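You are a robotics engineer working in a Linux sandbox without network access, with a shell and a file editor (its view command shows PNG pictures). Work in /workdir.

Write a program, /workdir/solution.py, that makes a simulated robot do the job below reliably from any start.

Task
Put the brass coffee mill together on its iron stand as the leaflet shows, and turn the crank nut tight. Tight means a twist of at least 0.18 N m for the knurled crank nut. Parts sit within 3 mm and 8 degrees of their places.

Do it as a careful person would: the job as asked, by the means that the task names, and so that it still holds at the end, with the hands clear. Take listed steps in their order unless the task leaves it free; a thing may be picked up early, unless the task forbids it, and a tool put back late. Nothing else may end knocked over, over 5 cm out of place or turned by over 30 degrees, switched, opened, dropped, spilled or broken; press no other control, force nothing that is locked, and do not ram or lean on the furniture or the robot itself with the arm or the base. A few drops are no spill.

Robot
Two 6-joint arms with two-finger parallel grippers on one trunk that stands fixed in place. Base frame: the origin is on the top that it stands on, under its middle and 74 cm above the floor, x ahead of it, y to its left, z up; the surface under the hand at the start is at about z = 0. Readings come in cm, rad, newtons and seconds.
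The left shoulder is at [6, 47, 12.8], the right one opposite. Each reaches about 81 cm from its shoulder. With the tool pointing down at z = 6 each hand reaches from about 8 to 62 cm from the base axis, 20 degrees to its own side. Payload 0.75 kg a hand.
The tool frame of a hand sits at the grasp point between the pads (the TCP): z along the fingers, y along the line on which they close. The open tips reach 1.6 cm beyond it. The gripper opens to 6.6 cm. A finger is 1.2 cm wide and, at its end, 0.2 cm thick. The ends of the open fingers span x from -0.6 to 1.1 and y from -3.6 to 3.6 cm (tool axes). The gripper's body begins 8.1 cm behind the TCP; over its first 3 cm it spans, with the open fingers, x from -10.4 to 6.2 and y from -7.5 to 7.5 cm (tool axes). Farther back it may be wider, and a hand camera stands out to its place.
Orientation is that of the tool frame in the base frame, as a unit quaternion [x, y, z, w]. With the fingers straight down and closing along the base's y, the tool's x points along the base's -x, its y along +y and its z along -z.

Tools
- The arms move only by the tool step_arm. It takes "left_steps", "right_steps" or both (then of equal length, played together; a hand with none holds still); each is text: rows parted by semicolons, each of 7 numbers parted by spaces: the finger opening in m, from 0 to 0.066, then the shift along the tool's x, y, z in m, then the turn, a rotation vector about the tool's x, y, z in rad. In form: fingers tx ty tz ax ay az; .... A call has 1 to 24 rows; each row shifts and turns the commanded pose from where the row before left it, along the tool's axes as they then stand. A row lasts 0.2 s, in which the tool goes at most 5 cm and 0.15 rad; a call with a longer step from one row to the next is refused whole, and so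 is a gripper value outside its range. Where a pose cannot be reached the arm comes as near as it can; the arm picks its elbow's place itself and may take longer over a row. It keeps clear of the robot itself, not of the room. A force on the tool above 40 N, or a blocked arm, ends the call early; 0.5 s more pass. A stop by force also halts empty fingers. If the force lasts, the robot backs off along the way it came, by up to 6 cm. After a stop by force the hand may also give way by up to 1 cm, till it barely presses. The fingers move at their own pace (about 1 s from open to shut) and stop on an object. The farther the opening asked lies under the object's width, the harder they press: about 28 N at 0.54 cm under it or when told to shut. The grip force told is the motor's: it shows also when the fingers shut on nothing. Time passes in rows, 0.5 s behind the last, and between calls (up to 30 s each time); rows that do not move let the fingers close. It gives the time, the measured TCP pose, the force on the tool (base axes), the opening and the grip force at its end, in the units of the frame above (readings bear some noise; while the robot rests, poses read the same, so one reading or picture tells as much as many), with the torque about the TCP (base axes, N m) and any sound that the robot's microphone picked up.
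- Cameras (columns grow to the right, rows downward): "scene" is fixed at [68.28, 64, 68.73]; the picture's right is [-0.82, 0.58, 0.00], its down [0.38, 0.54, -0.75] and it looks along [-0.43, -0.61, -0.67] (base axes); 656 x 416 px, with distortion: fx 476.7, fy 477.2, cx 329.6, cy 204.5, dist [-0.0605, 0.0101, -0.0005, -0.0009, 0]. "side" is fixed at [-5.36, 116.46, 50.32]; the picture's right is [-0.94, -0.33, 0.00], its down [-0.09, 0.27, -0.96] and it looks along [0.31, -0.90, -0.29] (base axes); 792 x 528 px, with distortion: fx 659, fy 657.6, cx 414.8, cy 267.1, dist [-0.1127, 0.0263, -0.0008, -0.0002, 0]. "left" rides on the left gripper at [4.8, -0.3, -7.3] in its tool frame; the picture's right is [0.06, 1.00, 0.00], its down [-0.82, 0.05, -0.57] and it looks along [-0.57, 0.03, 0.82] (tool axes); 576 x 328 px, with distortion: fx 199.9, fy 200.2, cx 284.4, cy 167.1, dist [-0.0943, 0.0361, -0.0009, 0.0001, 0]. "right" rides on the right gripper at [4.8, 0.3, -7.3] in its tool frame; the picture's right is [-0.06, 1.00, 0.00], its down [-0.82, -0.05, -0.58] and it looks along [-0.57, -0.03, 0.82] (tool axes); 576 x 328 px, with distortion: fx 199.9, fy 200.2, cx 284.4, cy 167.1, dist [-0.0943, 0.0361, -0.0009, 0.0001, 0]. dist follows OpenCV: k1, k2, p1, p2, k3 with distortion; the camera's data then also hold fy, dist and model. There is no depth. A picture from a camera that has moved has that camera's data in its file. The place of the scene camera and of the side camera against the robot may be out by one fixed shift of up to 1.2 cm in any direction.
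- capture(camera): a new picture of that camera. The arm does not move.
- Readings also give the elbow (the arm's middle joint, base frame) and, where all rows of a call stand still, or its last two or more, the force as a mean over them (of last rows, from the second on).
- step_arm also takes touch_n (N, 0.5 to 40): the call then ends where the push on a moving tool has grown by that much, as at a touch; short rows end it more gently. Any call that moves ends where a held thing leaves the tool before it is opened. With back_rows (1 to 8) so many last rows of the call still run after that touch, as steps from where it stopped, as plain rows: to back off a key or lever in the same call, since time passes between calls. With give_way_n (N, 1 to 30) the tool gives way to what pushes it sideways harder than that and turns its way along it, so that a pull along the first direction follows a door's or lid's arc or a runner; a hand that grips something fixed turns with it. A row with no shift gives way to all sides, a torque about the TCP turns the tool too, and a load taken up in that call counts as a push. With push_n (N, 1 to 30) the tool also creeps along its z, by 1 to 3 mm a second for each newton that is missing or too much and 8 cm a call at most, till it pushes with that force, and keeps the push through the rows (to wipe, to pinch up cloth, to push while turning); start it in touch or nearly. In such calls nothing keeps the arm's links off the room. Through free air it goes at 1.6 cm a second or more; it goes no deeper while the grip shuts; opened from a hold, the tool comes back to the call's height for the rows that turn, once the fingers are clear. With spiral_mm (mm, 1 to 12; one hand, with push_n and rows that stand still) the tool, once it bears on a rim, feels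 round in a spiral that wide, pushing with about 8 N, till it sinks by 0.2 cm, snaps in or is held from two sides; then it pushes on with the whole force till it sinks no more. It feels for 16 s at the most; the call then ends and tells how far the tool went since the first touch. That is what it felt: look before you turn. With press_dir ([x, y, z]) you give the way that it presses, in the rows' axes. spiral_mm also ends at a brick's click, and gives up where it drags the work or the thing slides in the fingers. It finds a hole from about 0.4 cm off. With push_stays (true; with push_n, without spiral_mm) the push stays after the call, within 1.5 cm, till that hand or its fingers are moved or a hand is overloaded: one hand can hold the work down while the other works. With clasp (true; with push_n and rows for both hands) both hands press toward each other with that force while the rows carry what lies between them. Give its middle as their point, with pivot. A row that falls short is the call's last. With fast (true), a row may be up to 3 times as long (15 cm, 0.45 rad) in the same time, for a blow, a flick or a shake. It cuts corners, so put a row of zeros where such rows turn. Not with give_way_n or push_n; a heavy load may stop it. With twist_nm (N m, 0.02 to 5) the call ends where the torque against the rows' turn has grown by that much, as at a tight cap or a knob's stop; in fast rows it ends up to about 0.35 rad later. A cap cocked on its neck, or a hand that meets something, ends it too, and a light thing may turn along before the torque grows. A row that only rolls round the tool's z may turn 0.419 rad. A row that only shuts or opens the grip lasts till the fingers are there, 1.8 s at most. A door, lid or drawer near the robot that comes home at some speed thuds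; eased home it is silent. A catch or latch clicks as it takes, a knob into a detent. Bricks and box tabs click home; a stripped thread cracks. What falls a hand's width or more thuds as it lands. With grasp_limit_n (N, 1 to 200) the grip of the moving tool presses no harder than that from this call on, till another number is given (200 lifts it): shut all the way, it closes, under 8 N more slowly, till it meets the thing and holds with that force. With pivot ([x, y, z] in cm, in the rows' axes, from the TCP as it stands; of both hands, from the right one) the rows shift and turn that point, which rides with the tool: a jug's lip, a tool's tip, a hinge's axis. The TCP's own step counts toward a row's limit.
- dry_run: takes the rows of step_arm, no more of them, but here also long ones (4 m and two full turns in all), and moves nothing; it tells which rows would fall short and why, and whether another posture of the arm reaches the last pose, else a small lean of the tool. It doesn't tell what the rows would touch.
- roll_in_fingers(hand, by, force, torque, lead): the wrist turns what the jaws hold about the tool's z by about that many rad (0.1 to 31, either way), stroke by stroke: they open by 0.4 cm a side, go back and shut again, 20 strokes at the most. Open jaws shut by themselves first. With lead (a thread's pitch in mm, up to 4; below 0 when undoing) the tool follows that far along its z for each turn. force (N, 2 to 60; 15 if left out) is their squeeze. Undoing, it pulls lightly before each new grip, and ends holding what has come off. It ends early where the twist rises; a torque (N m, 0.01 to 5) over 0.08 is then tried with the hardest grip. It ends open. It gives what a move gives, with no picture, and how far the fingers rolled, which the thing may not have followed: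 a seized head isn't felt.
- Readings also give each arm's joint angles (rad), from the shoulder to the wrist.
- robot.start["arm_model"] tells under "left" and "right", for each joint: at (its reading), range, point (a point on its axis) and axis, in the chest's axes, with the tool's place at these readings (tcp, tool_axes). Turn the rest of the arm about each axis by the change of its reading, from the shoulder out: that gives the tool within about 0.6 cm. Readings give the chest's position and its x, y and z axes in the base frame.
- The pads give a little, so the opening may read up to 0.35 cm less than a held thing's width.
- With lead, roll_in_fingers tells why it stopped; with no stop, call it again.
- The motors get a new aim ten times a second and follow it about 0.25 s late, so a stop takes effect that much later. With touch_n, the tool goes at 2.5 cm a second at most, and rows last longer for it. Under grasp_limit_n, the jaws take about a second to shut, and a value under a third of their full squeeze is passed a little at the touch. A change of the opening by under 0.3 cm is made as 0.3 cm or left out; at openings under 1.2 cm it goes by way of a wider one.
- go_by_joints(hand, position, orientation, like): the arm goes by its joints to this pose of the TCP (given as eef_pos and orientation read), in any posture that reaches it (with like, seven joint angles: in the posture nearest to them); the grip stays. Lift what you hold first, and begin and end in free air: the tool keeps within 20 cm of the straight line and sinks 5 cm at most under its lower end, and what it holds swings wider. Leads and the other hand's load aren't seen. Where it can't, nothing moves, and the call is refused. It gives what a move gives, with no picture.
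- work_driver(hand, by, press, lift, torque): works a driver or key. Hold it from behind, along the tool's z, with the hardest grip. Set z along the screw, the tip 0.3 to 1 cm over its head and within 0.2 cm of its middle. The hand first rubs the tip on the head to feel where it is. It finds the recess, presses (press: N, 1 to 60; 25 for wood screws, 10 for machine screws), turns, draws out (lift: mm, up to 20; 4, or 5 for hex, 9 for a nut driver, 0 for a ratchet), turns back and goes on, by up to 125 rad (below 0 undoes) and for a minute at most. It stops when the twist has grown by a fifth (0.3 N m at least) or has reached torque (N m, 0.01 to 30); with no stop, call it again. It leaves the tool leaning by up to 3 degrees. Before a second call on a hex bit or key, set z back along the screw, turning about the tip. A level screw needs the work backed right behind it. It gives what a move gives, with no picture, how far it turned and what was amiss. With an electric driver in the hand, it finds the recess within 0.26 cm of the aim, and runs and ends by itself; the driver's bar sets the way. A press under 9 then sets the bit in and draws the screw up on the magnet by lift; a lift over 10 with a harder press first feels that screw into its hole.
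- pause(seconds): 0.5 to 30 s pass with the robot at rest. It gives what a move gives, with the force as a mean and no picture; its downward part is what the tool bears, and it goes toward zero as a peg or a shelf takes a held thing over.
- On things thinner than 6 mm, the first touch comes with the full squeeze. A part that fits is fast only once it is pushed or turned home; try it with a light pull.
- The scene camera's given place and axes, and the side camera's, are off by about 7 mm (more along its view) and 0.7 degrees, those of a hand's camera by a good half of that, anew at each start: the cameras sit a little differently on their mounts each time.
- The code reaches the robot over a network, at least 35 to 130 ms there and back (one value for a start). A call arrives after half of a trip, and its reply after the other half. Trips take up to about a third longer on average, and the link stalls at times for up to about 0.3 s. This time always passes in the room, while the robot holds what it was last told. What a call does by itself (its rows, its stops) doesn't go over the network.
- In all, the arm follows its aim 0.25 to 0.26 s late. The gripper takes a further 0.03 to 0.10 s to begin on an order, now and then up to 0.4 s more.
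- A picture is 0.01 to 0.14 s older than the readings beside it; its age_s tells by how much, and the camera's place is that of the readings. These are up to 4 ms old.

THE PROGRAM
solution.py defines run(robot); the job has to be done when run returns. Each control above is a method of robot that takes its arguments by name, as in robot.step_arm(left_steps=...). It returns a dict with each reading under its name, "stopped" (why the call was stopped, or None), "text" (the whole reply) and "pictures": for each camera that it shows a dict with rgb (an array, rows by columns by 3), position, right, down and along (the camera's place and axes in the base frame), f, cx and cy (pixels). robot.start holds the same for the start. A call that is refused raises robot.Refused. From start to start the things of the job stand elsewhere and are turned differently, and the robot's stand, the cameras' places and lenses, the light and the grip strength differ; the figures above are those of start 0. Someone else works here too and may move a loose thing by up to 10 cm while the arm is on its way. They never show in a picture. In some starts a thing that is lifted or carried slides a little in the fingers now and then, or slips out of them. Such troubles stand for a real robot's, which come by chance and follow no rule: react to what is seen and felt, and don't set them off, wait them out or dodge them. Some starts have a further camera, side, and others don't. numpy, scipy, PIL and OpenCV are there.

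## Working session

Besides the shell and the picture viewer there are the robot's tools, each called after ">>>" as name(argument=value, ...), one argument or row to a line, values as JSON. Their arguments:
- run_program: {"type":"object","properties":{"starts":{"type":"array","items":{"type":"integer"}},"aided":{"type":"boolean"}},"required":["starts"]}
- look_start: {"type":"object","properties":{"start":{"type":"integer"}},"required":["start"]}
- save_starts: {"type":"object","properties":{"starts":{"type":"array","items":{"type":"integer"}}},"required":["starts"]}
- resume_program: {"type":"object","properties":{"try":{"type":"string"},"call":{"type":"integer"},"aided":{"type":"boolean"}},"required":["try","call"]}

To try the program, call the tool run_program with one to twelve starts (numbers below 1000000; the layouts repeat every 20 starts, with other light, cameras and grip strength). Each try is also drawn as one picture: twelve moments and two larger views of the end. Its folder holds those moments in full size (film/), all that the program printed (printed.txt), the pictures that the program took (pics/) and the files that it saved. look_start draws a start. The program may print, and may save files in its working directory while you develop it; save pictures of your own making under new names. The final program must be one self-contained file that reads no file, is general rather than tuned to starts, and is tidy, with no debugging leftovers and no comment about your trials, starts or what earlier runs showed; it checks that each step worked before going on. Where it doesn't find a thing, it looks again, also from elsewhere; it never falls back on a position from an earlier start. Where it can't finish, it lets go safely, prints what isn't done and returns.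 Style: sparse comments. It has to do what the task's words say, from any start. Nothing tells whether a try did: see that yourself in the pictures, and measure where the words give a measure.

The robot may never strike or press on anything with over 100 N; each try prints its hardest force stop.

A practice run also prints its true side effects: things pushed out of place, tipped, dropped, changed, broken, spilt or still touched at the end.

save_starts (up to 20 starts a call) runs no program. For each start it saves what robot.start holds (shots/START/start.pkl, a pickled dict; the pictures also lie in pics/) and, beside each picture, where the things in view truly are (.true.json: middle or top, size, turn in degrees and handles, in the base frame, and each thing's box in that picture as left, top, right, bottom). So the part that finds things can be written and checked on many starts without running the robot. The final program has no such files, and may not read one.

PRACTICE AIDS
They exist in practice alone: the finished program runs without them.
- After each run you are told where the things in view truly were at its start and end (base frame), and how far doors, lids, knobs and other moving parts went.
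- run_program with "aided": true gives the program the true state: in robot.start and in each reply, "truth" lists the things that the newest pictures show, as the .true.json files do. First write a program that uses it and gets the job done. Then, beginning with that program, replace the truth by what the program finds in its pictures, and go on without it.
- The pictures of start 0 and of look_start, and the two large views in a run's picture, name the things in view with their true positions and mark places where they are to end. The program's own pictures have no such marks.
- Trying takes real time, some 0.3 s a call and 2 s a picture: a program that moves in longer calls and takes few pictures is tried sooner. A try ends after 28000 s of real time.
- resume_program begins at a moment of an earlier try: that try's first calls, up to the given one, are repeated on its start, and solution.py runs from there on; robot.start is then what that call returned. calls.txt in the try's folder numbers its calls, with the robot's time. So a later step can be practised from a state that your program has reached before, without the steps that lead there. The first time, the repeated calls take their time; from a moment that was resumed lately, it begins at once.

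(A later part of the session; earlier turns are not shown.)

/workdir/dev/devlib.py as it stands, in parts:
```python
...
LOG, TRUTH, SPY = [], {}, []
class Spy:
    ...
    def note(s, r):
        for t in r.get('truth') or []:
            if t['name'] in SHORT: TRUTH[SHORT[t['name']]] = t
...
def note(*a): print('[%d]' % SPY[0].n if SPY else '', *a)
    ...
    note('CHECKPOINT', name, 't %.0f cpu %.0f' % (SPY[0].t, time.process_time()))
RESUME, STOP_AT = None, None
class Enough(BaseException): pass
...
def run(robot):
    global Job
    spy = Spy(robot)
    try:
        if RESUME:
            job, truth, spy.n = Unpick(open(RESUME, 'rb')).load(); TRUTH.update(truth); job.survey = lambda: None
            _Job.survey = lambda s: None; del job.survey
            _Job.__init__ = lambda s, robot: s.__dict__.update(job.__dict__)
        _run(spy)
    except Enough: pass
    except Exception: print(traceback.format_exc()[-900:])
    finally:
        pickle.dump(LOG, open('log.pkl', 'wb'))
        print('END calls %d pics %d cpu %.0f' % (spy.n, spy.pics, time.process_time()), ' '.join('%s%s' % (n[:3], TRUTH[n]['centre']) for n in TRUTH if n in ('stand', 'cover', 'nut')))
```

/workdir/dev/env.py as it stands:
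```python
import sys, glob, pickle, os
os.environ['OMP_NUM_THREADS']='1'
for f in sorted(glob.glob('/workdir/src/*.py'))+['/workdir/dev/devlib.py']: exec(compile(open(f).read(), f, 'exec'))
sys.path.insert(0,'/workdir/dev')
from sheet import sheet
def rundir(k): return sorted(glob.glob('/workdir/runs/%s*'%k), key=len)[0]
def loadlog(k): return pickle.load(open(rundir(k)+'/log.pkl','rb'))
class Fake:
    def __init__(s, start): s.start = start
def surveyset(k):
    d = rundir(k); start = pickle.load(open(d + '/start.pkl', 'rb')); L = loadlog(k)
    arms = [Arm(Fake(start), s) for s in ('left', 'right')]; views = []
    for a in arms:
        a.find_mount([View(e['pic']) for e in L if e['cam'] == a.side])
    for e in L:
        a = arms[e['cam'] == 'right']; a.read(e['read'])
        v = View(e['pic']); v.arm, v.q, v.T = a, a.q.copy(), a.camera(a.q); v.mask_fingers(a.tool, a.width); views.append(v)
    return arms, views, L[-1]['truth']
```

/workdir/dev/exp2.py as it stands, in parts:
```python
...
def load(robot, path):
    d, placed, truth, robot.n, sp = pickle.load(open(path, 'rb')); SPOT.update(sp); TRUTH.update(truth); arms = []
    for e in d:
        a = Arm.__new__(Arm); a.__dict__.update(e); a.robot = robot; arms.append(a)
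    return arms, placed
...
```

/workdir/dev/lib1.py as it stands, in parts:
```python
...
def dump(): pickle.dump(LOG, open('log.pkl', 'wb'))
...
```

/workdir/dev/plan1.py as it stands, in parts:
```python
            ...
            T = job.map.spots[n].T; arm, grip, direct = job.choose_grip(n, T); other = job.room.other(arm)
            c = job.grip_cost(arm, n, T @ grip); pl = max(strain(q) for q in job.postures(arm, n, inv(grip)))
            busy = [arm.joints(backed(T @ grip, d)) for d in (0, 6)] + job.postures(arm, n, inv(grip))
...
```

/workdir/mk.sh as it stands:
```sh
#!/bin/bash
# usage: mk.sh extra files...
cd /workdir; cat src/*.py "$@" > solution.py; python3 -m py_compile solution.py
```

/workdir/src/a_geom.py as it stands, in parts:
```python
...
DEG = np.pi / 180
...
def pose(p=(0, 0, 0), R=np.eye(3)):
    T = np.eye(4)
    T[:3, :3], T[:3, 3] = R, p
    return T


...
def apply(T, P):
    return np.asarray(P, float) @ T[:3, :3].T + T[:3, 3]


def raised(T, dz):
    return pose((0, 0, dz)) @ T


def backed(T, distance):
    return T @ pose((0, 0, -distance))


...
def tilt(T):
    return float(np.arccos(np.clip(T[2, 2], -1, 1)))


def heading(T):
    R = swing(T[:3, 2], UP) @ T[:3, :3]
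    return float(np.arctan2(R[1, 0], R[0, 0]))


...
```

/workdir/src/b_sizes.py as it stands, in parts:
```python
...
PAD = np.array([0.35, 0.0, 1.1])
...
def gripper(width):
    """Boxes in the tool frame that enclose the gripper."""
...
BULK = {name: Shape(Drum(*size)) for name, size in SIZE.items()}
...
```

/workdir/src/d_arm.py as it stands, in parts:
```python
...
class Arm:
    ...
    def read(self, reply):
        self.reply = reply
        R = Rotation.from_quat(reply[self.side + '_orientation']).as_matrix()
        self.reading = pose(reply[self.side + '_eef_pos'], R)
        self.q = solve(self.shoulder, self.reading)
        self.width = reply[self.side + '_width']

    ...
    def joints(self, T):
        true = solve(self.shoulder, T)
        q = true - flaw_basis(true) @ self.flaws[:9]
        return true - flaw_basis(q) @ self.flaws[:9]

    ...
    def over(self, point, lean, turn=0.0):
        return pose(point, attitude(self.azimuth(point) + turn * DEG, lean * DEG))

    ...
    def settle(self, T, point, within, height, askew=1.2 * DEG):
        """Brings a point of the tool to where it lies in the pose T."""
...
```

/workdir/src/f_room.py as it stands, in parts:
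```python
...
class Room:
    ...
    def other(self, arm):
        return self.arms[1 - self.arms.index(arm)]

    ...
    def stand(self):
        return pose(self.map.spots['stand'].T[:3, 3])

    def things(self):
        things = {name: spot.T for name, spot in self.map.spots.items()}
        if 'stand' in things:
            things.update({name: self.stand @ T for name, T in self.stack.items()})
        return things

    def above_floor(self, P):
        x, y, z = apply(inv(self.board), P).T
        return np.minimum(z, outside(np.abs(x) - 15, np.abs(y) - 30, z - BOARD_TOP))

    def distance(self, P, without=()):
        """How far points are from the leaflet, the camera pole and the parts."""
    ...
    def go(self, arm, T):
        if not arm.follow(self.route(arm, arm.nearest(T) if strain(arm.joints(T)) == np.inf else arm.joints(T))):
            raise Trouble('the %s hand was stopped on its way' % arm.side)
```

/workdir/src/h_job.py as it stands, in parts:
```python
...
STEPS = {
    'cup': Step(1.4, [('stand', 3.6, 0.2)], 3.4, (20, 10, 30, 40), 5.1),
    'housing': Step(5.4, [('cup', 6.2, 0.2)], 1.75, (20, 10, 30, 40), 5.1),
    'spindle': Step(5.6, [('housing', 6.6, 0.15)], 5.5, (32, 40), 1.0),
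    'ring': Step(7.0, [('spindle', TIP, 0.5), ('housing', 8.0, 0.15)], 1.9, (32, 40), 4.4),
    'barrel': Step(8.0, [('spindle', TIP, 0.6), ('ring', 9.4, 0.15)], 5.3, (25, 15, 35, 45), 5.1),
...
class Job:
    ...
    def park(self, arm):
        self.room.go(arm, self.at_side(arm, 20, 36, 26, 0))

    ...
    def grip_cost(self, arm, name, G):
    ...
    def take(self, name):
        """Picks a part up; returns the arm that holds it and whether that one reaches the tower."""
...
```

View /workdir/runs/019_start2/film.png

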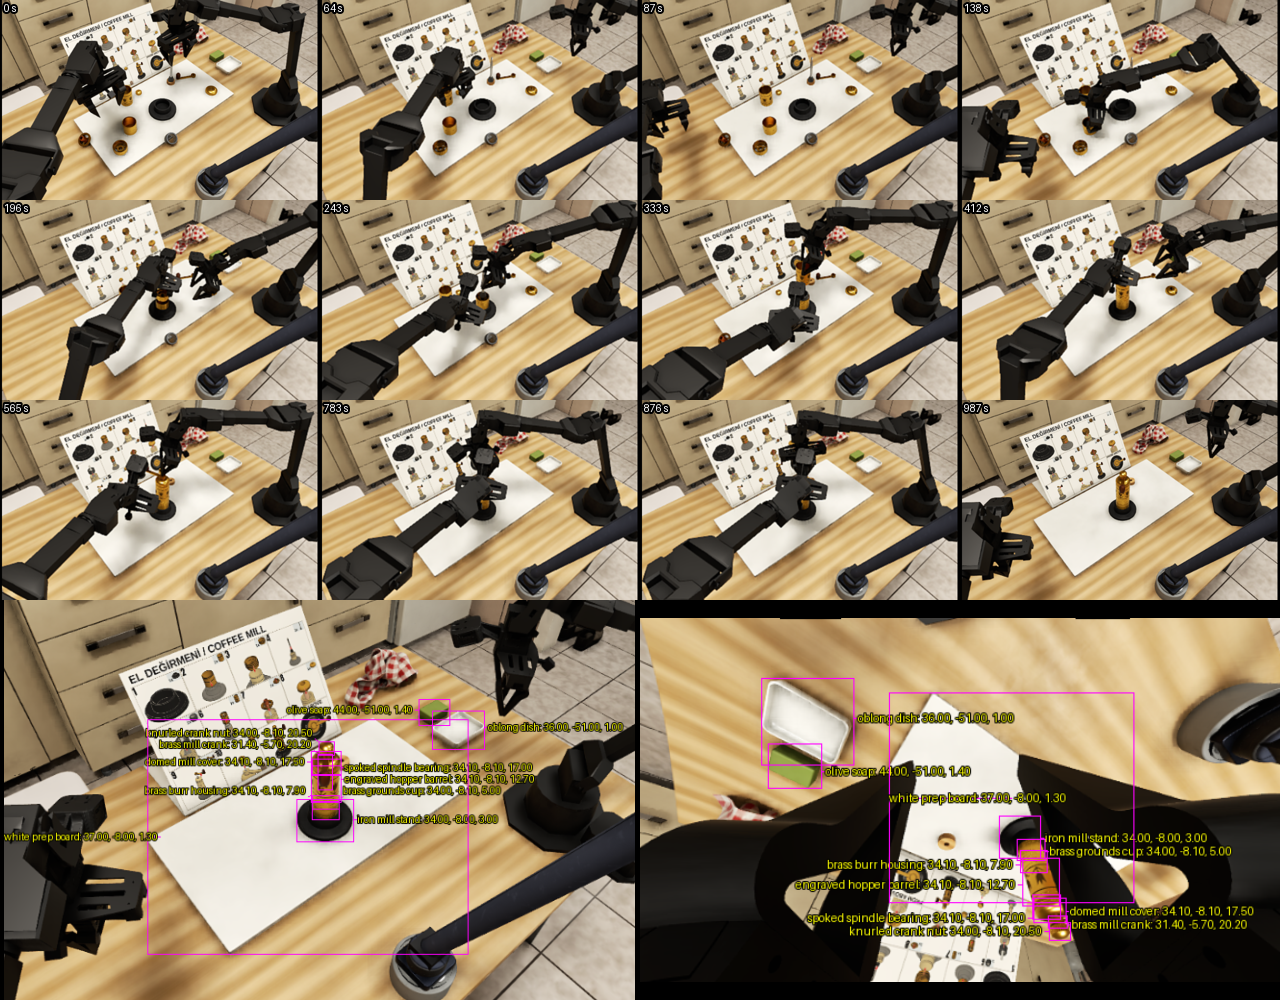

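```bash
cd /workdir && for r in 019_start3 019_start2; do ls -l --time-style=full-iso runs/$r | cut -c24-100; ls -l --time-style=full-iso runs/$r/pics | sed -n '2p;100p;200p;300p;$p' | cut -c24-100; done; ls -ld --time-style=full-iso runs/012*/printed.txt | cut -c24-120; nproc; df -h /workdir | tail -1
```

```text
t    45110 1970-01-01 00:00:00.000000000 +0000 calls.txt
t     4096 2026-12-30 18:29:52.558685468 +0000 film
t  1888418 1970-01-01 00:00:00.000000000 +0000 film.png
t 19311304 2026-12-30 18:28:51.382682887 +0000 log.pkl
t    36864 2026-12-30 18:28:51.262800389 +0000 pics
t    35935 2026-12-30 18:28:51.386682888 +0000 printed.txt
t    81925 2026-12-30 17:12:58.295903086 +0000 solution.py
t  1718673 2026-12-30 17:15:12.830496520 +0000 state_cup.pkl
t  1691058 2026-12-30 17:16:38.922500152 +0000 state_housing.pkl
t  1665263 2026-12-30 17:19:09.034506483 +0000 state_ring.pkl
t  1666158 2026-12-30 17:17:47.222503032 +0000 state_spindle.pkl
t    274 1970-01-01 00:00:00.000000000 +0000 000_left.json
t    273 1970-01-01 00:00:00.000000000 +0000 1079_left.json
t    273 1970-01-01 00:00:00.000000000 +0000 1215_right.json
t    275 1970-01-01 00:00:00.000000000 +0000 1399_right.json
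t 294456 1970-01-01 00:00:00.000000000 +0000 995_right.png

t   18336 1970-01-01 00:00:00.000000000 +0000 calls.txt
t    4096 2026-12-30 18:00:18.442610638 +0000 film
t 1903359 1970-01-01 00:00:00.000000000 +0000 film.png
t 5900775 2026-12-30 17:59:46.390609287 +0000 log.pkl
t   20480 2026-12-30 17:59:05.169255086 +0000 pics
t   16105 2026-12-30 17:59:46.390609287 +0000 printed.txt
t   81925 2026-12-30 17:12:58.166490840 +0000 solution.py
t 1699404 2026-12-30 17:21:28.566512368 +0000 state_barrel.pkl
t 1649557 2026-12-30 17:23:16.775063116 +0000 state_bearing.pkl
t 1618333 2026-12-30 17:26:30.407809943 +0000 state_cover.pkl
t 1615225 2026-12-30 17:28:02.066528965 +0000 state_crank.pkl
t 1782797 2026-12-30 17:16:06.378498779 +0000 state_cup.pkl
t 1613733 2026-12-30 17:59:35.342608821 +0000 state_end.pkl
t 1736495 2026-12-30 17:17:28.810502256 +0000 state_housing.pkl
t 1618713 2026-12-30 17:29:51.792001344 +0000 state_nut.pkl
t 1703818 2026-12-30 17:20:10.962509095 +0000 state_ring.pkl
t 1705615 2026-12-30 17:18:51.494505743 +0000 state_spindle.pkl
t 1615200 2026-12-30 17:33:10.231977339 +0000 state_tighten.pkl
t    272 1970-01-01 00:00:00.000000000 +0000 000_left.json
t    274 1970-01-01 00:00:00.000000000 +0000 177_left.json
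t    275 1970-01-01 00:00:00.000000000 +0000 392_left.json
t    274 1970-01-01 00:00:00.000000000 +0000 573_right.json
t 266232 1970-01-01 00:00:00.000000000 +0000 930_right.png
t 0 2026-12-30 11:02:09.065616527 +0000 runs/012_start0/printed.txt
t 0 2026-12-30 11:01:25.659547581 +0000 runs/012_start10/printed.txt
t 0 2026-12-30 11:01:24.699621404 +0000 runs/012_start11/printed.txt
t 0 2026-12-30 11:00:38.286112077 +0000 runs/012_start14/printed.txt
t 0 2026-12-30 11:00:38.379042053 +0000 runs/012_start15/printed.txt
t 0 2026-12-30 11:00:37.903615393 +0000 runs/012_start16/printed.txt
t 0 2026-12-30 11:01:25.806690686 +0000 runs/012_start19/printed.txt
t 0 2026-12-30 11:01:24.716067166 +0000 runs/012_start2/printed.txt
t 0 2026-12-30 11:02:09.069409220 +0000 runs/012_start3/printed.txt
t 0 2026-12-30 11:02:07.485552344 +0000 runs/012_start4/printed.txt
t 0 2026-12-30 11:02:08.640132483 +0000 runs/012_start6/printed.txt
t 0 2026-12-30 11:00:38.089548573 +0000 runs/012_start8/printed.txt
2
/dev/vda        252G  2.7G   79G   4% /
```

```bash
cd /workdir && python3 - <<'E'
p='dev/devlib.py'; s=open(p).read()
s=s.replace("RESUME, STOP_AT = None, None","""MOVES = []
_play = Arm.play
def play(s, aims, **o):
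    rec = dict(n=SPY[0].n if SPY else 0, side=s.side, part=s.part, aim0=s.aim.copy(), q0=s.q.copy(), aims=np.array(aims), way=s.way.copy(), opts=o, opening=s.opening)
    try: return _play(s, aims, **o)
    finally: MOVES.append(dict(rec, q=s.q.copy(), stopped=s.reply.get('stopped'), force=s.reply[s.side + '_contact_force'], torque=s.reply[s.side + '_wrist_torque'], width=s.width, tool=s.tool))
Arm.play = play
RESUME, STOP_AT = None, None""")
s=s.replace("pickle.dump(LOG, open('log.pkl', 'wb'))","pickle.dump(LOG, open('log.pkl', 'wb')); pickle.dump(MOVES, open('moves.pkl', 'wb'))")
open(p,'w').write(s)
E
cat > dev/x1.py <<'E'
RESUME = '/workdir/runs/019_start3/state_ring.pkl'
def add(self, name):
    self.take(name)
    arm = [a for a in self.arms if a.part][0]
    T0 = raised(arm.tool, 3); r = np.random.default_rng(1)
    for k in range(14):
        T = pose(r.normal(size=3) * (0.3, 0.3, 0.4)) @ T0
        n = SPY[0].n; note('settle', arm.settle(T, PAD, 0.08, 0.12), SPY[0].n - n)
    arm = self.room.other(arm); T0 = raised(arm.tool, 3)
    for k in range(10):
        T = pose(r.normal(size=3) * (0.3, 0.3, 0.4)) @ T0
        n = SPY[0].n; note('settle', arm.settle(T, PAD, 0.08, 0.12), SPY[0].n - n)
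    raise Enough()
Job.add = add
E
./mk.sh dev/devlib.py dev/x1.py
```

```text
(no output)
```

>>> resume_program(
  try="019_start3",
  call=201,
  aided=true,
)

```text
start 3: the program ran to its end; ended at 295 s after 107 calls; force stops 0; side effects: mill burr is still touched; picture: runs/020_start3/film.png
truly, at the start (base frame, cm): iron mill stand middle [29.0, -3.0, 3.0], turned -90.0 degrees; brass grounds cup middle [21.7, 12.3, 3.6], turned -41.0 degrees; brass burr housing middle [24.0, 20.0, 2.5], turned -90.0 degrees; steel burr spindle middle [39.0, -16.0, 8.4], turned -90.0 degrees; steel ring burr middle [18.7, -8.8, 2.4], turned -43.0 degrees; engraved hopper barrel middle [42.4, -3.8, 4.7], turned -88.0 degrees; spoked spindle bearing middle [37.4, 20.6, 2.6], turned -54.0 degrees; domed mill cover middle [24.0, -26.0, 2.1], turned -90.0 degrees; brass mill crank middle [38.6, -24.5, 2.9], turned 0.0 degrees; knurled crank nut middle [34.1, -11.7, 2.1], turned -105.0 degrees; white prep board middle [32.0, -3.0, 1.3], turned -90.0 degrees; coffee mill leaflet middle [58.3, -4.5, 13.3], turned -90.0 degrees; olive soap middle [39.0, -46.0, 1.4], turned -90.0 degrees; oblong dish middle [31.0, -46.0, 1.0], turned -90.0 degrees
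truly, at the end (base frame, cm): iron mill stand middle [29.0, -3.0, 3.0], turned -90.0 degrees; brass grounds cup middle [29.0, -2.9, 5.0], turned -41.0 degrees; brass burr housing middle [28.9, -3.0, 7.9], turned -92.0 degrees; steel burr spindle middle [28.9, -2.9, 13.6], turned -57.0 degrees; steel ring burr middle [18.5, -9.2, 7.7], turned -44.0 degrees; engraved hopper barrel middle [42.4, -3.8, 4.7], turned -88.0 degrees; spoked spindle bearing middle [37.4, 20.6, 2.6], turned -54.0 degrees; domed mill cover middle [24.0, -26.0, 2.1], turned -90.0 degrees; brass mill crank middle [38.6, -24.5, 2.9], turned 0.0 degrees; knurled crank nut middle [34.1, -11.7, 2.1], turned -105.0 degrees; white prep board middle [32.0, -3.0, 1.3], turned -90.0 degrees; coffee mill leaflet middle [58.3, -4.5, 13.3], turned -90.0 degrees; oblong dish middle [31.0, -46.0, 1.0], turned -90.0 degrees; olive soap middle [39.0, -46.0, 1.4], turned -90.0 degrees; checked napkin middle [57.3, -45.9, 2.9], its own corners [[59.6, -46.9, 0.1], [55.4, -58.5, 0.1], [61.9, -48.1, 0.8], [56.5, -32.6, 0.1]], 17% lying open
[201] CHECKPOINT ring t 0 cpu 1
[201] grip ring left lean 32 cost 0.2 True [-1.4   0.56  1.51  0.39  0.64 -0.67]
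[204] sight ring [ 0.11  0.03 -0.13] tilt 1 score 0.72 like 0.32
[206] sight ring [-0.03  0.03  0.1 ] tilt 1 score 0.79 like 0.39
[207] grasp miss [-0.06  0.05 -0.09]
[210] held ring 4.18 [-0.11 -0.05  0.03] tilt 1 score 0.71 | true [18.6, -8.9, 4.9] t1 y-43
[216] settle 0.08617040399380191 6
[223] settle 0.44672301749540905 7
[229] settle 0.06297173571050557 6
[231] settle 0.07720364123671558 2
[234] settle 0.10201341115180616 3
[241] settle 0.15736456554586062 7
[245] settle 0.024558999380437433 4
[247] settle 0.06837658961613403 2
[254] settle 0.10744545740406009 7
[261] settle 0.343980113612631 7
[262] settle 0.12410777940973644 1
[269] settle 0.35978831176479836 7
[272] settle 0.10129742675588538 3
[277] settle 0.0720738250596975 5
[279] settle 0.06631236752777127 2
[282] settle 0.05301359792337886 3
[283] settle 0.09720510756927479 1
[285] settle 0.05832724527906637 2
[286] settle 0.1118241991534344 1
[288] settle 0.04148001334282508 2
[291] settle 0.08087131599111579 3
[298] settle 0.0721746058770106 7
[305] settle 0.2432101017178985 7
[308] settle 0.043795183331067716 3
END calls 308 pics 3 cpu 2 sta[29.0, -3.0, 3.0] cov[24.0, -26.0, 2.1] nut[34.1, -11.7, 2.1]
```

```bash
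cd /workdir && cat > dev/mv.py <<'E'
import pickle,sys,glob,numpy as np
np.set_printoptions(suppress=True,linewidth=200,precision=1,formatter={'float':lambda v:'%6.1f'%v})
M=pickle.load(open(sorted(glob.glob('/workdir/runs/%s*'%sys.argv[1]))[0]+'/moves.pkl','rb'))
a,b=int(sys.argv[2]),int(sys.argv[3])
for m in M:
    if a<=m['n']<b: print(m['n'],m['side'][0],len(m['aims']),'daim',(m['aims'][-1]-m['aim0'])*1e3,'dq',(m['q']-m['q0'])*1e3,'lag',(m['aims'][-1]-m['q'])*1e3)
E
python3 dev/mv.py 020 210 270; python3 dev/mv.py 020 291 306
```

```text
210 l 3 daim [   3.0  -47.4  -31.7  -31.5   74.3   42.5] dq [   6.4  -47.9  -33.5  -33.0   76.5   48.3] lag [   5.4  -29.1   -8.5  -12.8   -3.8    8.1]
211 l 1 daim [   0.0    0.0    0.0  -13.2   -5.2    4.8] dq [   0.2   -2.9    0.2  -11.3    0.6    4.1] lag [   5.1  -26.3   -8.7  -14.7   -9.7    8.8]
212 l 1 daim [ -13.7   19.4   21.6   16.9   -2.8  -16.0] dq [  -3.2   -1.2    8.7    8.9   -7.5   -4.6] lag [  -5.4   -5.7    4.2   -6.8   -5.0   -2.6]
213 l 1 daim [   0.0    0.0    0.0    5.2   -5.2   -3.7] dq [  -1.5    0.3    0.0    8.2    0.7  -10.7] lag [  -3.9   -6.0    4.2   -9.8  -10.9    4.3]
214 l 1 daim [   0.0    0.0    0.0    3.3   -5.2   -3.0] dq [  -0.6    0.5   -0.9    0.2   -8.6   -1.1] lag [  -3.3   -6.6    5.1   -6.6   -7.5    2.3]
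215 l 1 daim [   0.0    0.0    0.0    5.2    9.0   -0.4] dq [   0.1   -0.2    0.7    5.7    8.0   -0.0] lag [  -3.3   -6.4    4.4   -7.1   -6.5    1.9]
216 l 1 daim [  -8.7   -0.1  -22.0   -7.0    6.5   -7.9] dq [ -10.6    0.2   -4.7   -0.3    5.6  -11.8] lag [  -1.4   -6.6  -12.8  -13.8   -5.6    5.8]
217 l 1 daim [   0.0    0.0    0.0    7.7    6.0    0.6] dq [   0.2   -0.7    0.3    7.1    1.6   -2.5] lag [  -1.6   -5.9  -13.1  -13.3   -1.2    8.9]
218 l 1 daim [  11.7    0.5   22.5  -13.9   -4.7   12.4] dq [   3.4    0.4    6.8  -13.0    0.0    7.8] lag [   6.7   -5.9    2.6  -14.2   -6.0   13.4]
219 l 1 daim [ -11.7    0.0  -24.4    7.1   -0.7   -7.4] dq [   1.1    0.1  -10.3    4.1   -1.3    3.7] lag [  -6.1   -5.9  -11.5  -11.3   -5.4    2.4]
220 l 1 daim [  -2.8   -0.0   25.9   -5.0    4.6   -5.1] dq [  -1.6    0.2   14.8   -1.8   -1.4   -4.7] lag [  -7.3   -6.2   -0.4  -14.5    0.7    2.0]
221 l 1 daim [  -1.2   -0.2  -28.9    4.8    2.0   -0.4] dq [  -1.5    1.1  -25.2   -2.3    9.2   -0.2] lag [  -7.0   -7.6   -4.0   -7.4   -6.4    1.8]
222 l 1 daim [   0.3  -17.4   36.3    3.1  -11.1   -0.2] dq [  -0.1   -1.9   28.6    6.6  -12.5   -3.7] lag [  -6.6  -23.1    3.7  -10.9   -5.0    5.3]
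223 l 1 daim [  14.9   21.2  -39.0  -11.1   10.1   16.4] dq [   3.8    1.7  -23.1  -12.3   13.9   15.5] lag [   4.5   -3.6  -12.2   -9.6   -8.8    6.2]
224 l 1 daim [   1.1    3.4   24.1    9.2  -11.8  -11.1] dq [   0.6   -0.7    9.2   16.9  -15.0  -15.9] lag [   5.0    0.6    2.7  -17.3   -5.6   11.0]
225 l 1 daim [   0.5    4.2  -25.1  -15.6   11.2   16.7] dq [   0.0    2.2   -5.1  -18.5    5.5   18.0] lag [   5.4    2.5  -17.2  -14.4    0.1    9.7]
226 l 1 daim [   0.0    0.0    0.0   12.4    2.4   -8.5] dq [  -0.3    2.6   -4.5    9.9    2.7   -7.0] lag [   5.8   -0.1  -12.8  -11.9   -0.3    8.1]
227 l 1 daim [   0.8  -16.7   24.5   -7.0   -5.0   -0.3] dq [   0.9    0.0    7.7   -9.6   -2.1    1.2] lag [   5.6  -16.8    4.0   -9.3   -3.1    6.7]
228 l 1 daim [  -0.1   -0.7  -23.2   10.6    5.1   -1.5] dq [   0.4   -1.3   -3.0    8.2    1.0    2.1] lag [   5.1  -16.2  -16.3   -6.9    1.0    3.1]
229 l 1 daim [   0.0    0.0    0.0   15.6  -13.9   -9.4] dq [  -0.0    0.8  -10.2   15.4   -6.7  -10.2] lag [   5.1  -17.0   -6.1   -6.7   -6.1    3.8]
230 l 1 daim [   4.1   21.6   -2.4  -26.2   15.8   21.6] dq [   5.3    3.4    2.0  -20.6    7.2   18.9] lag [   3.9    1.3  -10.5  -12.2    2.5    6.5]
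231 l 1 daim [ -17.8    7.3   21.8   10.5   -8.2  -23.1] dq [  -5.6    9.6    5.6   13.1   -0.3  -18.6] lag [  -8.2   -1.0    5.7  -14.9   -5.4    2.0]
232 l 1 daim [  -2.2  -18.3  -23.8  -10.6   -3.8    7.5] dq [  -5.8   -0.9   -1.4   -8.6   -7.7   -1.0] lag [  -4.6  -18.5  -16.7  -16.9   -1.5   10.6]
233 l 1 daim [  13.6   -1.4   -2.4    6.0    7.9    2.5] dq [   2.9   -0.0   -3.4   -0.8    5.7    6.5] lag [   6.2  -19.9  -15.7  -10.1    0.7    6.6]
234 l 1 daim [   9.3   -2.1   -0.5   -7.6   -6.1    8.5] dq [   7.9    1.2  -14.8    2.0    4.5   -0.9] lag [   7.6  -23.2   -1.4  -19.7   -9.9   16.0]
235 l 1 daim [   1.4   -3.3   34.3   -5.6   -6.6    9.4] dq [   1.7   -1.0   27.5  -13.8  -11.8   17.9] lag [   7.4  -25.6    5.5  -11.6   -4.7    7.5]
236 l 1 daim [  -0.2   -2.4  -33.1   12.2    9.2  -14.5] dq [   0.3   -0.8  -17.5   11.7    8.4  -12.7] lag [   6.8  -27.2  -10.2  -11.1   -4.0    5.7]
237 l 1 daim [   0.0    0.0    0.0  -11.7    2.6    9.9] dq [   0.3    0.2   -2.9   -1.0    2.4    1.6] lag [   6.5  -27.4   -7.3  -21.8   -3.8   14.0]
238 l 1 daim [ -10.9   -1.8   27.2   -2.5   -9.7    2.6] dq [   0.5   -1.4   13.1  -12.9   -1.7   11.4] lag [  -4.9  -27.8    6.9  -11.5  -11.8    5.2]
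239 l 1 daim [  -1.4   -0.4  -25.8   14.4   -4.0  -14.8] dq [  -0.5   -2.1   -9.5    6.7   -7.4   -8.5] lag [  -5.7  -26.1   -9.4   -3.8   -8.4   -1.1]
240 l 1 daim [  -0.9   17.7   23.7    3.6    7.4   -0.3] dq [   0.3   -0.3    7.2    8.2    3.4   -0.9] lag [  -6.9   -8.1    7.1   -8.4   -4.4   -0.6]
241 l 1 daim [ -10.1    1.3  -26.5    0.1    6.1   -9.7] dq [ -10.7   -1.3   -5.5    4.1    1.7   -8.0] lag [  -6.3   -5.5  -13.9  -12.4   -0.1   -2.2]
242 l 1 daim [  10.6    2.5   -1.0   -8.0    4.3   -1.6] dq [   0.5   -0.1   -5.7   -6.4   10.4   -6.6] lag [   3.9   -2.8   -9.2  -14.0   -6.1    2.8]
243 l 1 daim [   0.2    2.7   24.7    6.4  -10.1   11.0] dq [   0.4    1.0    8.4    0.9   -5.5    4.3] lag [   3.6   -1.1    7.0   -8.5  -10.7    9.4]
244 l 1 daim [   0.0    0.0    0.0    2.2   -5.9   -8.8] dq [  -0.3   -0.6    0.9    2.2   -6.4    1.2] lag [   3.9   -0.5    6.1   -8.5  -10.2   -0.6]
245 l 1 daim [   4.7  -32.5   12.7   -8.2    9.9   12.4] dq [   2.2   -5.5    6.4  -10.6   13.2   11.7] lag [   6.4  -27.6   12.5   -6.1  -13.5    0.0]
246 l 1 daim [   2.5  -11.0    6.4   10.4  -11.3  -11.4] dq [   2.0   -9.8    6.7    9.0  -10.7   -6.0] lag [   7.0  -28.8   12.1   -4.7  -14.2   -5.3]
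247 l 1 daim [ -27.7   47.5  -58.6    7.4   17.8  -21.2] dq [ -18.4   24.3  -48.0   11.9   16.7  -32.0] lag [  -2.2   -5.5    1.5   -9.2  -13.1    5.5]
248 l 1 daim [  10.7    7.2   29.4   -8.5   -6.9   16.8] dq [   0.5    5.2   13.9   -6.6   -6.0   13.5] lag [   8.0   -3.5   17.0  -11.1  -14.0    8.8]
249 l 1 daim [   0.0    0.0    0.0    9.0   -2.9   -8.9] dq [   3.1   -0.4    2.1    0.0   -0.3    1.8] lag [   4.9   -3.0   14.9   -2.1  -16.6   -1.9]
250 l 1 daim [   0.0    0.0    0.0  -10.3   -7.3   -0.0] dq [   0.3    2.8   -0.3   -0.5   -4.2   -0.4] lag [   4.6   -5.8   15.2  -11.8  -19.7   -1.5]
251 l 1 daim [ -13.1   -0.3  -26.3    6.6   11.6   -4.1] dq [  -0.8   -0.9   -4.1    0.9   -2.4   -1.9] lag [  -7.7   -5.3   -7.0   -6.1   -5.7   -3.7]
252 l 1 daim [   0.0    0.0    0.0  -10.6    5.5   10.4] dq [  -2.8    0.7   -1.6    3.6    0.9   -4.5] lag [  -4.8   -6.0   -5.4  -20.3   -1.1   11.3]
253 l 1 daim [   0.0    0.0    0.0    0.5    8.4    2.7] dq [  -0.0   -0.5   -0.1   -7.0    9.6    6.3] lag [  -4.8   -5.5   -5.4  -12.8   -2.3    7.7]
254 l 1 daim [  26.8  -34.5   45.7   -2.9  -16.2   14.4] dq [  17.0   -7.6   26.6   -4.5   -7.2   16.8] lag [   5.0  -32.4   13.7  -11.2  -11.3    5.3]
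255 l 1 daim [  -0.2  -10.9  -20.9    5.6   -5.0   -8.4] dq [   0.7   -8.8  -11.8    1.7   -1.6    0.4] lag [   4.0  -34.5    4.6   -7.3  -14.8   -3.6]
256 l 1 daim [ -11.0   -2.1   30.9   -0.1   -3.5   -2.9] dq [   0.7   -9.8   30.0    1.6  -15.5   -4.3] lag [  -7.7  -26.9    5.5   -9.1   -2.7   -2.1]
257 l 1 daim [  -1.7   23.6  -39.2   -5.7   16.0    7.5] dq [  -1.1    1.6  -30.8   -1.2   17.9   -1.1] lag [  -8.4   -4.9   -2.9  -13.6   -4.5    6.5]
258 l 1 daim [  -0.7    6.0   31.6   -0.5   -9.8    2.6] dq [  -0.9    4.8   13.1   -5.5   -3.2    8.5] lag [  -8.2   -3.6   15.5   -8.5  -11.2    0.6]
259 l 1 daim [   0.0    0.0    0.0   10.5   -4.5  -10.0] dq [  -0.2   -0.0    6.5   13.7   -3.4  -11.0] lag [  -7.9   -3.6    9.1  -11.7  -12.2    1.6]
260 l 1 daim [   0.5    1.3  -28.0  -12.7    4.8   11.1] dq [  -0.4    0.4  -15.2  -14.1    3.1    6.2] lag [  -7.1   -2.7   -3.8  -10.3  -10.5    6.5]
261 l 1 daim [  25.2   20.8  -17.8   -5.7   -5.3   20.4] dq [  16.4   15.4  -10.9   -6.2   -9.6   26.9] lag [   1.6    2.7  -10.7   -9.8   -6.2   -0.0]
262 l 1 daim [   0.2  -32.7   35.5   -0.4   11.5  -10.7] dq [   0.3   -5.7   27.6    7.2    4.4  -17.8] lag [   1.6  -24.3   -2.8  -17.4    0.9    7.1]
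263 l 1 daim [  -0.1  -11.0  -32.2   -7.6    3.1   19.1] dq [   0.0  -10.7  -21.0   -9.0    7.6    8.3] lag [   1.4  -24.6  -14.0  -16.1   -3.6   17.8]
264 l 1 daim [  -0.1   -0.3   28.9    5.3   -8.5    4.8] dq [   0.2   -1.7   20.7    1.5  -12.1    5.3] lag [   1.0  -23.3   -5.9  -12.2    0.0   17.3]
265 l 1 daim [  -0.4   17.3  -31.9   -0.1   11.6   -0.6] dq [  -1.0    0.5  -19.8    0.4   10.3    8.3] lag [   1.6   -6.5  -18.0  -12.8    1.3    8.4]
266 l 1 daim [   0.6    0.8   27.9   -0.6   -6.7  -14.9] dq [   0.8    0.0   12.1    0.6   -3.3   -4.3] lag [   1.4   -5.7   -2.3  -13.9   -2.0   -2.1]
267 l 1 daim [   0.0    0.0    0.0   -0.1   -5.6   -1.7] dq [  -0.2    0.8   -0.9    0.1    2.4   -9.1] lag [   1.6   -6.5   -1.4  -14.2   -9.9    5.2]
268 l 1 daim [  -0.1   -0.0  -23.4   -5.3   -1.7   10.5] dq [   0.1   -0.9   -9.5   -3.7   -3.7    3.8] lag [   1.4   -5.7  -15.3  -15.8   -7.9   11.9]
269 l 1 daim [ -28.4   21.3  -21.3   16.2   17.7  -26.7] dq [ -22.4   11.4  -23.8    5.0   17.1   -9.9] lag [  -4.6    4.2  -12.7   -4.6   -7.3   -4.8]
291 r 1 daim [   4.2  -31.5   34.2    8.3   -9.7    2.0] dq [   0.3  -16.2   17.0   -0.2    1.7    6.7] lag [   8.9  -10.0    8.8   -3.8   -2.8   11.4]
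292 r 1 daim [   3.8   16.7  -22.8    4.5   -7.4  -10.8] dq [   0.3    1.2   -7.2    6.6   -2.2   -7.1] lag [  12.4    5.5   -6.8   -5.9   -8.0    7.8]
293 r 1 daim [   3.5   -0.5   24.4   -6.1   -5.2    8.3] dq [   7.5    2.9    6.0   -9.8  -10.4    6.2] lag [   8.4    2.1   11.7   -2.1   -2.9    9.9]
294 r 1 daim [ -14.0  -19.4  -21.6   11.7    9.1   -9.9] dq [  -1.3   -5.8   -6.8    6.4   11.2   -1.3] lag [  -4.2  -11.5   -3.1    3.2   -5.0    1.4]
295 r 1 daim [  -2.7   18.4   25.2    1.3  -10.1   -2.5] dq [  -2.0    2.6    8.0    6.8  -15.5   -6.1] lag [  -4.9    4.3   14.2   -2.3    0.4    4.9]
296 r 1 daim [   0.0    0.0    0.0   -8.7    8.9   11.6] dq [  -0.9    0.3    4.5   -2.2    8.8    7.9] lag [  -4.0    3.9    9.6   -8.8    0.5    8.7]
297 r 1 daim [   0.3   -0.6  -27.3   -3.3    0.5  -10.3] dq [  -2.2    0.1   -9.2   -0.5    3.6   -8.9] lag [  -1.5    3.3   -8.5  -11.6   -2.6    7.2]
298 r 1 daim [  -1.7   18.5   -3.4    9.5  -15.9  -10.6] dq [  -0.8   19.4   -8.5    3.6   -9.0   -8.5] lag [  -2.4    2.4   -3.3   -5.6   -9.5    5.1]
299 r 1 daim [   0.0    0.0    0.0   -8.9    7.2   10.5] dq [   0.4   -1.1    0.7  -14.4    1.7   11.0] lag [  -2.8    3.5   -4.1   -0.1   -4.1    4.7]
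300 r 1 daim [   0.0    0.0    0.0   13.1   -0.0  -10.4] dq [  -3.3    0.4   -0.1   18.5   -2.4  -12.0] lag [   0.4    3.1   -4.0   -5.5   -1.7    6.2]
301 r 1 daim [  11.9   -0.2   24.5   -6.2   -6.3   -1.1] dq [   1.5    0.2   13.2   -7.4   -5.6    2.3] lag [  10.8    2.6    7.3   -4.3   -2.4    2.9]
302 r 1 daim [   0.4   -0.4  -28.7    9.2    7.3   -3.4] dq [   0.9   -0.9  -11.4    4.3   10.6   -4.1] lag [  10.3    3.1  -10.1    0.7   -5.7    3.6]
303 r 1 daim [   0.0    0.0    0.0   -6.7   -8.1   -1.5] dq [   1.1    0.9   -4.0   -0.3   -8.9    0.7] lag [   9.2    2.1   -6.0   -5.7   -4.9    1.4]
304 r 1 daim [ -11.6   -0.5   26.7    5.3    5.6   -0.0] dq [   0.5   -0.6    9.2    4.0    6.3   -3.5] lag [  -3.0    2.3   11.5   -4.4   -5.6    4.8]
305 r 1 daim [  11.0  -20.1  -37.1  -17.3    8.7   27.5] dq [  -0.3  -11.2  -11.4  -12.0    4.4   16.8] lag [   8.4   -6.6  -14.3   -9.6   -1.3   15.6]
```

```bash
cd /workdir && cat > dev/x2.py <<'E'
RESUME = '/workdir/runs/019_start3/state_ring.pkl'
def add(self, name):
    arm = self.arms[0]; self.park(self.arms[1])
    self.room.go(arm, arm.over(np.array([22, 8, 14.]), 25))
    r = np.random.default_rng(1); base = arm.aim.copy()
    for rows in (1, 3, 8):
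        for k in range(12):
            goal = base + (-1) ** k * r.uniform(0.010, 0.022, 6) * [1, 1, 1, -1, -1, 1] * [0.7, 1.2, 1.1, 0.8, 0.8, 0.8]
            arm.play(np.linspace(arm.aim, goal, rows + 1)[1:])
            arm.play([arm.aim])
    raise Enough()
Job.add = add
E
./mk.sh dev/devlib.py dev/x2.py
```

```text
(no output)
```

>>> resume_program(
  try="019_start3",
  call=201,
  aided=true,
)

```text
start 3: the program ran to its end; ended at 289 s after 74 calls; force stops 0; side effects: none; picture: runs/021_start3/film.png
truly, at the start (base frame, cm): iron mill stand middle [29.0, -3.0, 3.0], turned -90.0 degrees; brass grounds cup middle [21.7, 12.3, 3.6], turned -41.0 degrees; brass burr housing middle [24.0, 20.0, 2.5], turned -90.0 degrees; steel burr spindle middle [39.0, -16.0, 8.4], turned -90.0 degrees; steel ring burr middle [18.7, -8.8, 2.4], turned -43.0 degrees; engraved hopper barrel middle [42.4, -3.8, 4.7], turned -88.0 degrees; spoked spindle bearing middle [37.4, 20.6, 2.6], turned -54.0 degrees; domed mill cover middle [24.0, -26.0, 2.1], turned -90.0 degrees; brass mill crank middle [38.6, -24.5, 2.9], turned 0.0 degrees; knurled crank nut middle [34.1, -11.7, 2.1], turned -105.0 degrees; white prep board middle [32.0, -3.0, 1.3], turned -90.0 degrees; coffee mill leaflet middle [58.3, -4.5, 13.3], turned -90.0 degrees; olive soap middle [39.0, -46.0, 1.4], turned -90.0 degrees; oblong dish middle [31.0, -46.0, 1.0], turned -90.0 degrees
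truly, at the end (base frame, cm): iron mill stand middle [29.0, -3.0, 3.0], turned -90.0 degrees; brass grounds cup middle [29.0, -2.9, 5.0], turned -41.0 degrees; brass burr housing middle [28.9, -3.0, 7.9], turned -92.0 degrees; steel burr spindle middle [28.9, -2.9, 13.6], turned -57.0 degrees; steel ring burr middle [18.7, -8.8, 2.4], turned -43.0 degrees; engraved hopper barrel middle [42.4, -3.8, 4.7], turned -88.0 degrees; spoked spindle bearing middle [37.4, 20.6, 2.6], turned -54.0 degrees; domed mill cover middle [24.0, -26.0, 2.1], turned -90.0 degrees; brass mill crank middle [38.6, -24.5, 2.9], turned 0.0 degrees; knurled crank nut middle [34.1, -11.7, 2.1], turned -105.0 degrees; white prep board middle [32.0, -3.0, 1.3], turned -90.0 degrees; oblong dish middle [31.0, -46.0, 1.0], turned -90.0 degrees; olive soap middle [39.0, -46.0, 1.4], turned -90.0 degrees; coffee mill leaflet middle [58.3, -4.5, 13.3], turned -90.0 degrees
[201] CHECKPOINT ring t 0 cpu 1
END calls 275 pics 0 cpu 1 sta[29.0, -3.0, 3.0] cov[24.0, -26.0, 2.1] nut[34.1, -11.7, 2.1]
```

```bash
cd /workdir; python3 - <<'E'
import pickle,glob,numpy as np
np.set_printoptions(suppress=True,linewidth=200,precision=1,formatter={'float':lambda v:'%6.1f'%v})
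M=pickle.load(open(glob.glob('runs/021*')[0]+'/moves.pkl','rb'))[-72:]
for g in range(3):
    print('rows',len(M[24*g]['aims']))
    for par in (0,1):
        L=np.array([[(m['aims'][-1]-m['q'])*1e3 for m in M[24*g+2*k:][:2]] for k in range(par,12,2)])
        print(' dir',par,'lag',L[:,0].mean(0),'sd',L[:,0].std(0),'\n   later',L[:,1].mean(0),'sd',L[:,1].std(0),'creep rms',np.sqrt(((L[:,1]-L[:,0])**2).mean(0)))
for m in M[48:60]: print('daim',(m['aims'][-1]-m['aim0'])*1e3,'dq',(m['q']-m['q0'])*1e3,'lag',(m['aims'][-1]-m['q'])*1e3)
E
```

```text
rows 1
 dir 0 lag [   9.4   12.3    0.7  -14.8   -1.1   13.7] sd [   4.0    3.0    4.8    2.7    5.3    6.3] 
   later [   9.0   11.3    0.5  -13.0   -1.8   12.7] sd [   4.2    2.7    4.3    2.6    5.3    6.2] creep rms [   0.6    1.2    1.3    2.7    2.0    1.4]
 dir 1 lag [  -2.1   -8.4  -11.5   -7.8   -0.1    2.3] sd [   2.9    2.2    2.5    1.7    2.6    5.0] 
   later [  -1.2   -7.3  -10.9   -9.4   -0.6    3.5] sd [   3.6    2.8    3.3    2.5    3.0    6.9] creep rms [   1.6    1.6    1.3    3.0    1.9    4.0]
rows 3
 dir 0 lag [   8.3    5.4    6.5  -12.6   -0.7   11.5] sd [   1.5    3.7    4.2    2.5    3.0    4.7] 
   later [   7.9    4.7    5.9  -12.4   -0.6   11.2] sd [   2.1    3.7    4.0    3.3    2.7    5.8] creep rms [   0.9    0.8    0.7    1.1    1.2    1.6]
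 dir 1 lag [  -4.8  -12.1  -10.4   -6.8    4.3    0.7] sd [   3.1    1.7    3.0    2.2    2.1    4.4] 
   later [  -4.7  -11.5   -9.5   -6.4    4.2    0.1] sd [   3.3    2.0    2.8    2.0    1.5    4.7] creep rms [   0.3    0.9    1.1    0.5    0.8    1.4]
rows 8
 dir 0 lag [   8.3    8.6    4.1  -12.2   -0.8   11.8] sd [   1.0    1.7    2.7    2.5    2.0    1.0] 
   later [   7.1    8.5    3.6   -9.6   -0.4    8.5] sd [   1.5    1.5    2.8    2.8    2.4    3.7] creep rms [   1.6    0.5    1.0    3.8    1.5    4.8]
 dir 1 lag [  -6.1  -13.0   -7.6   -5.8    0.4   -1.6] sd [   2.8    1.7    3.4    2.2    5.2    5.5] 
   later [  -5.7  -12.4   -6.7   -6.2   -0.4   -0.6] sd [   2.6    1.9    2.4    1.2    4.0    4.5] creep rms [   0.5    0.9    1.4    1.2    1.9    2.2]
daim [  24.0   42.5   26.9  -28.1  -23.1   18.7] dq [  16.5   22.0   11.9  -26.6  -16.9   14.3] lag [   8.9    8.8    5.8  -11.3   -1.7   13.7]
daim [   0.0    0.0    0.0    0.0    0.0    0.0] dq [   0.0    0.2    0.4    0.0   -0.7   -0.0] lag [   8.9    8.6    5.4  -11.3   -1.0   13.7]
daim [ -26.4  -41.1  -29.8   31.5   22.2  -24.5] dq [ -13.1  -16.8  -24.1   28.6   30.6  -14.5] lag [  -4.4  -15.7   -0.3   -8.4   -9.4    3.8]
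daim [   0.0    0.0    0.0    0.0    0.0    0.0] dq [   0.2   -1.4    1.3   -0.6   -2.7    0.5] lag [  -4.5  -14.3   -1.6   -7.7   -6.7    3.3]
daim [  23.7   35.4   29.0  -32.2  -20.9   32.4] dq [  10.0   16.1   19.6  -24.9  -24.7   24.2] lag [   9.2    5.1    7.8  -15.0   -3.0   11.5]
daim [   0.0    0.0    0.0    0.0    0.0    0.0] dq [   0.1   -0.2    0.6   -0.1   -0.4    0.1] lag [   9.1    5.3    7.2  -15.0   -2.6   11.4]
daim [ -20.8  -39.6  -31.9   27.0   23.5  -34.4] dq [  -7.5  -20.7  -16.1   19.3   15.1  -25.2] lag [  -4.3  -13.6   -8.6   -7.3    5.9    2.2]
daim [   0.0    0.0    0.0    0.0    0.0    0.0] dq [  -0.2    0.3   -1.4    0.1    1.1   -0.2] lag [  -4.0  -13.9   -7.3   -7.4    4.8    2.5]
daim [  20.9   48.2   38.9  -22.4  -26.0   28.7] dq [   7.8   25.7   26.8  -18.0  -20.4   20.8] lag [   9.1    8.7    4.9  -11.8   -0.8   10.4]
daim [   0.0    0.0    0.0    0.0    0.0    0.0] dq [   2.2   -0.3    1.7   -3.3   -2.6    4.0] lag [   6.8    9.0    3.1   -8.5    1.8    6.4]
daim [ -18.9  -45.5  -32.2   24.2   31.5  -22.4] dq [  -7.9  -23.6  -20.7   21.4   31.7  -19.2] lag [  -4.2  -13.0   -8.4   -5.7    1.6    3.2]
daim [   0.0    0.0    0.0    0.0    0.0    0.0] dq [  -0.1   -0.0   -1.0    0.0    1.1   -0.1] lag [  -4.1  -12.9   -7.4   -5.8    0.5    3.3]
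```

```bash
cd /workdir && cat > dev/plan2.py <<'E'
import sys
src=open('/workdir/dev/plan1.py').read().replace("            c = job.grip_cost(","            DBG(job, n, T, arm, grip)\n            c = job.grip_cost(")
def DBG(job,n,T,arm,grip):
    if job.grip_cost(arm,n,T@grip)<4: return
    print(n,'at',T[:3,3],'tilt',tilt(T)/DEG,T[:3,2],'stand',job.room.stand[:3,3], 'crank yaw', heading(job.stack['crank'])/DEG if 'crank' in job.stack else '')
    G=T@grip; P=np.vstack([apply(backed(G,d),gripper(STEPS[n].opening).skin) for d in (0,3,6)])
    print('  q',arm.joints(G),'floor %.2f'%job.room.above_floor(P).min(),{k:round(BULK[k].distance(U,P).min(),1) for k,U in job.room.things().items() if k!=n and BULK[k].distance(U,P).min()<2.5}, 'all %.1f'%job.room.distance(P,[n]).min())
exec(src)
E
python3 dev/plan2.py 7 9 11 15 16 | cut -c1-220
```

```text
nut at [38.5  1.2  1.2] tilt 0.0 [0. 0. 1.] stand [34.  -8.   1.2] crank yaw 71.0
  q [-0.8   0.65  1.36 -0.56  0.92  1.31] floor 0.14 {'crank': np.float64(0.0)} all 0.0
7 cup:L20 c0+0 hou:L20 c0+0 spi:R32 c0+0 rin:R32 c1+0 bar:R35 c0+0 bea:L40 c1+0 cov:R15 c0+0 cra:R15 c0+0 nut:L30 c23+2 sweep right l0 0.4 -2.1 ('post', 90, 48, 'room 1.3', array([-1.25,  0.21,  1.58,  0.49,  0.6 , -0.66
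nut at [42.9  2.7  1.2] tilt 0.0 [0. 0. 1.] stand [34.  -3.   1.2] crank yaw 26.999999999999996
  q [-0.71  0.78  1.1  -0.55  1.15  1.49] floor 0.14 {'crank': np.float64(0.2)} all 0.2
9 cup:L20 c0+0 hou:L20 c0+0 spi:R32 c0+0 rin:L32 c0+0 bar:R35 c0+0 bea:L30 c1+0 cov:R15 c0+0 cra:R15 c0+0 nut:L30 c13+0 sweep right l4 0.4 -1.5 ('post', 90, 48, 'room 1.3', array([-1.24,  0.08,  1.77,  0.55,  0.57, -0.75
cover at [ 37.45 -24.5    1.02] tilt 23.999999999940997 [0.41 0.   0.91] stand [17.3  2.3  1.2] crank yaw 
  q [ 0.54  0.17  2.1   0.25  0.64 -0.05] floor 0.53 {} all 0.4
11 cup:R20 c0+0 P hou:L10 c0+0 spi:L32 c0+0 rin:L32 c0+0 bar:L25 c0+0 bea:L20 c1+0 cov:R35 c5+0 cra:R15 c1+0 nut:L10 c0+0 sweep left l0 2.1 -0.4 ('post', 75, 48, 'room -0.1', array([ 1.66, -0.03,  1.9 , -0.78,  0.72,  1.
crank at [ 50.35 -22.59   1.25] tilt 0.0 [0. 0. 1.] stand [34.5 -5.3  1.2] crank yaw 
  q [ 0.41  0.57  1.42  0.28  1.08 -1.36] floor 0.17 {} all 0.5
15 cup:L20 c0+0 hou:L20 c0+0 spi:R32 c0+0 rin:L32 c0+0 bar:L35 c1+0 bea:L30 c1+0 cov:R15 c0+0 cra:R15 c5+0 nut:L30 c1+0 sweep right l0 0.4 -2.1 ('post', 90, 48, 'room 1.3', array([-1.23,  0.14,  1.68,  0.51,  0.58, -0.69
cover at [ 42.78 -33.4    0.91] tilt 21.999999999941277 [0.37 0.   0.93] stand [21.3 -6.2  1.2] crank yaw 
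  q [ 0.14  0.26  2.01  0.57  0.83 -0.96] floor 0.07 {} all 0.3
16 cup:R20 c0+0 P hou:L20 c0+0 spi:R32 c1+0 rin:R32 c1+0 bar:R25 c0+0 bea:L20 c0+0 cov:R35 c9+0 cra:R15 c0+0 nut:R10 c0+0 FAIL nut no free way for the right hand rows 295 cpu 3
```

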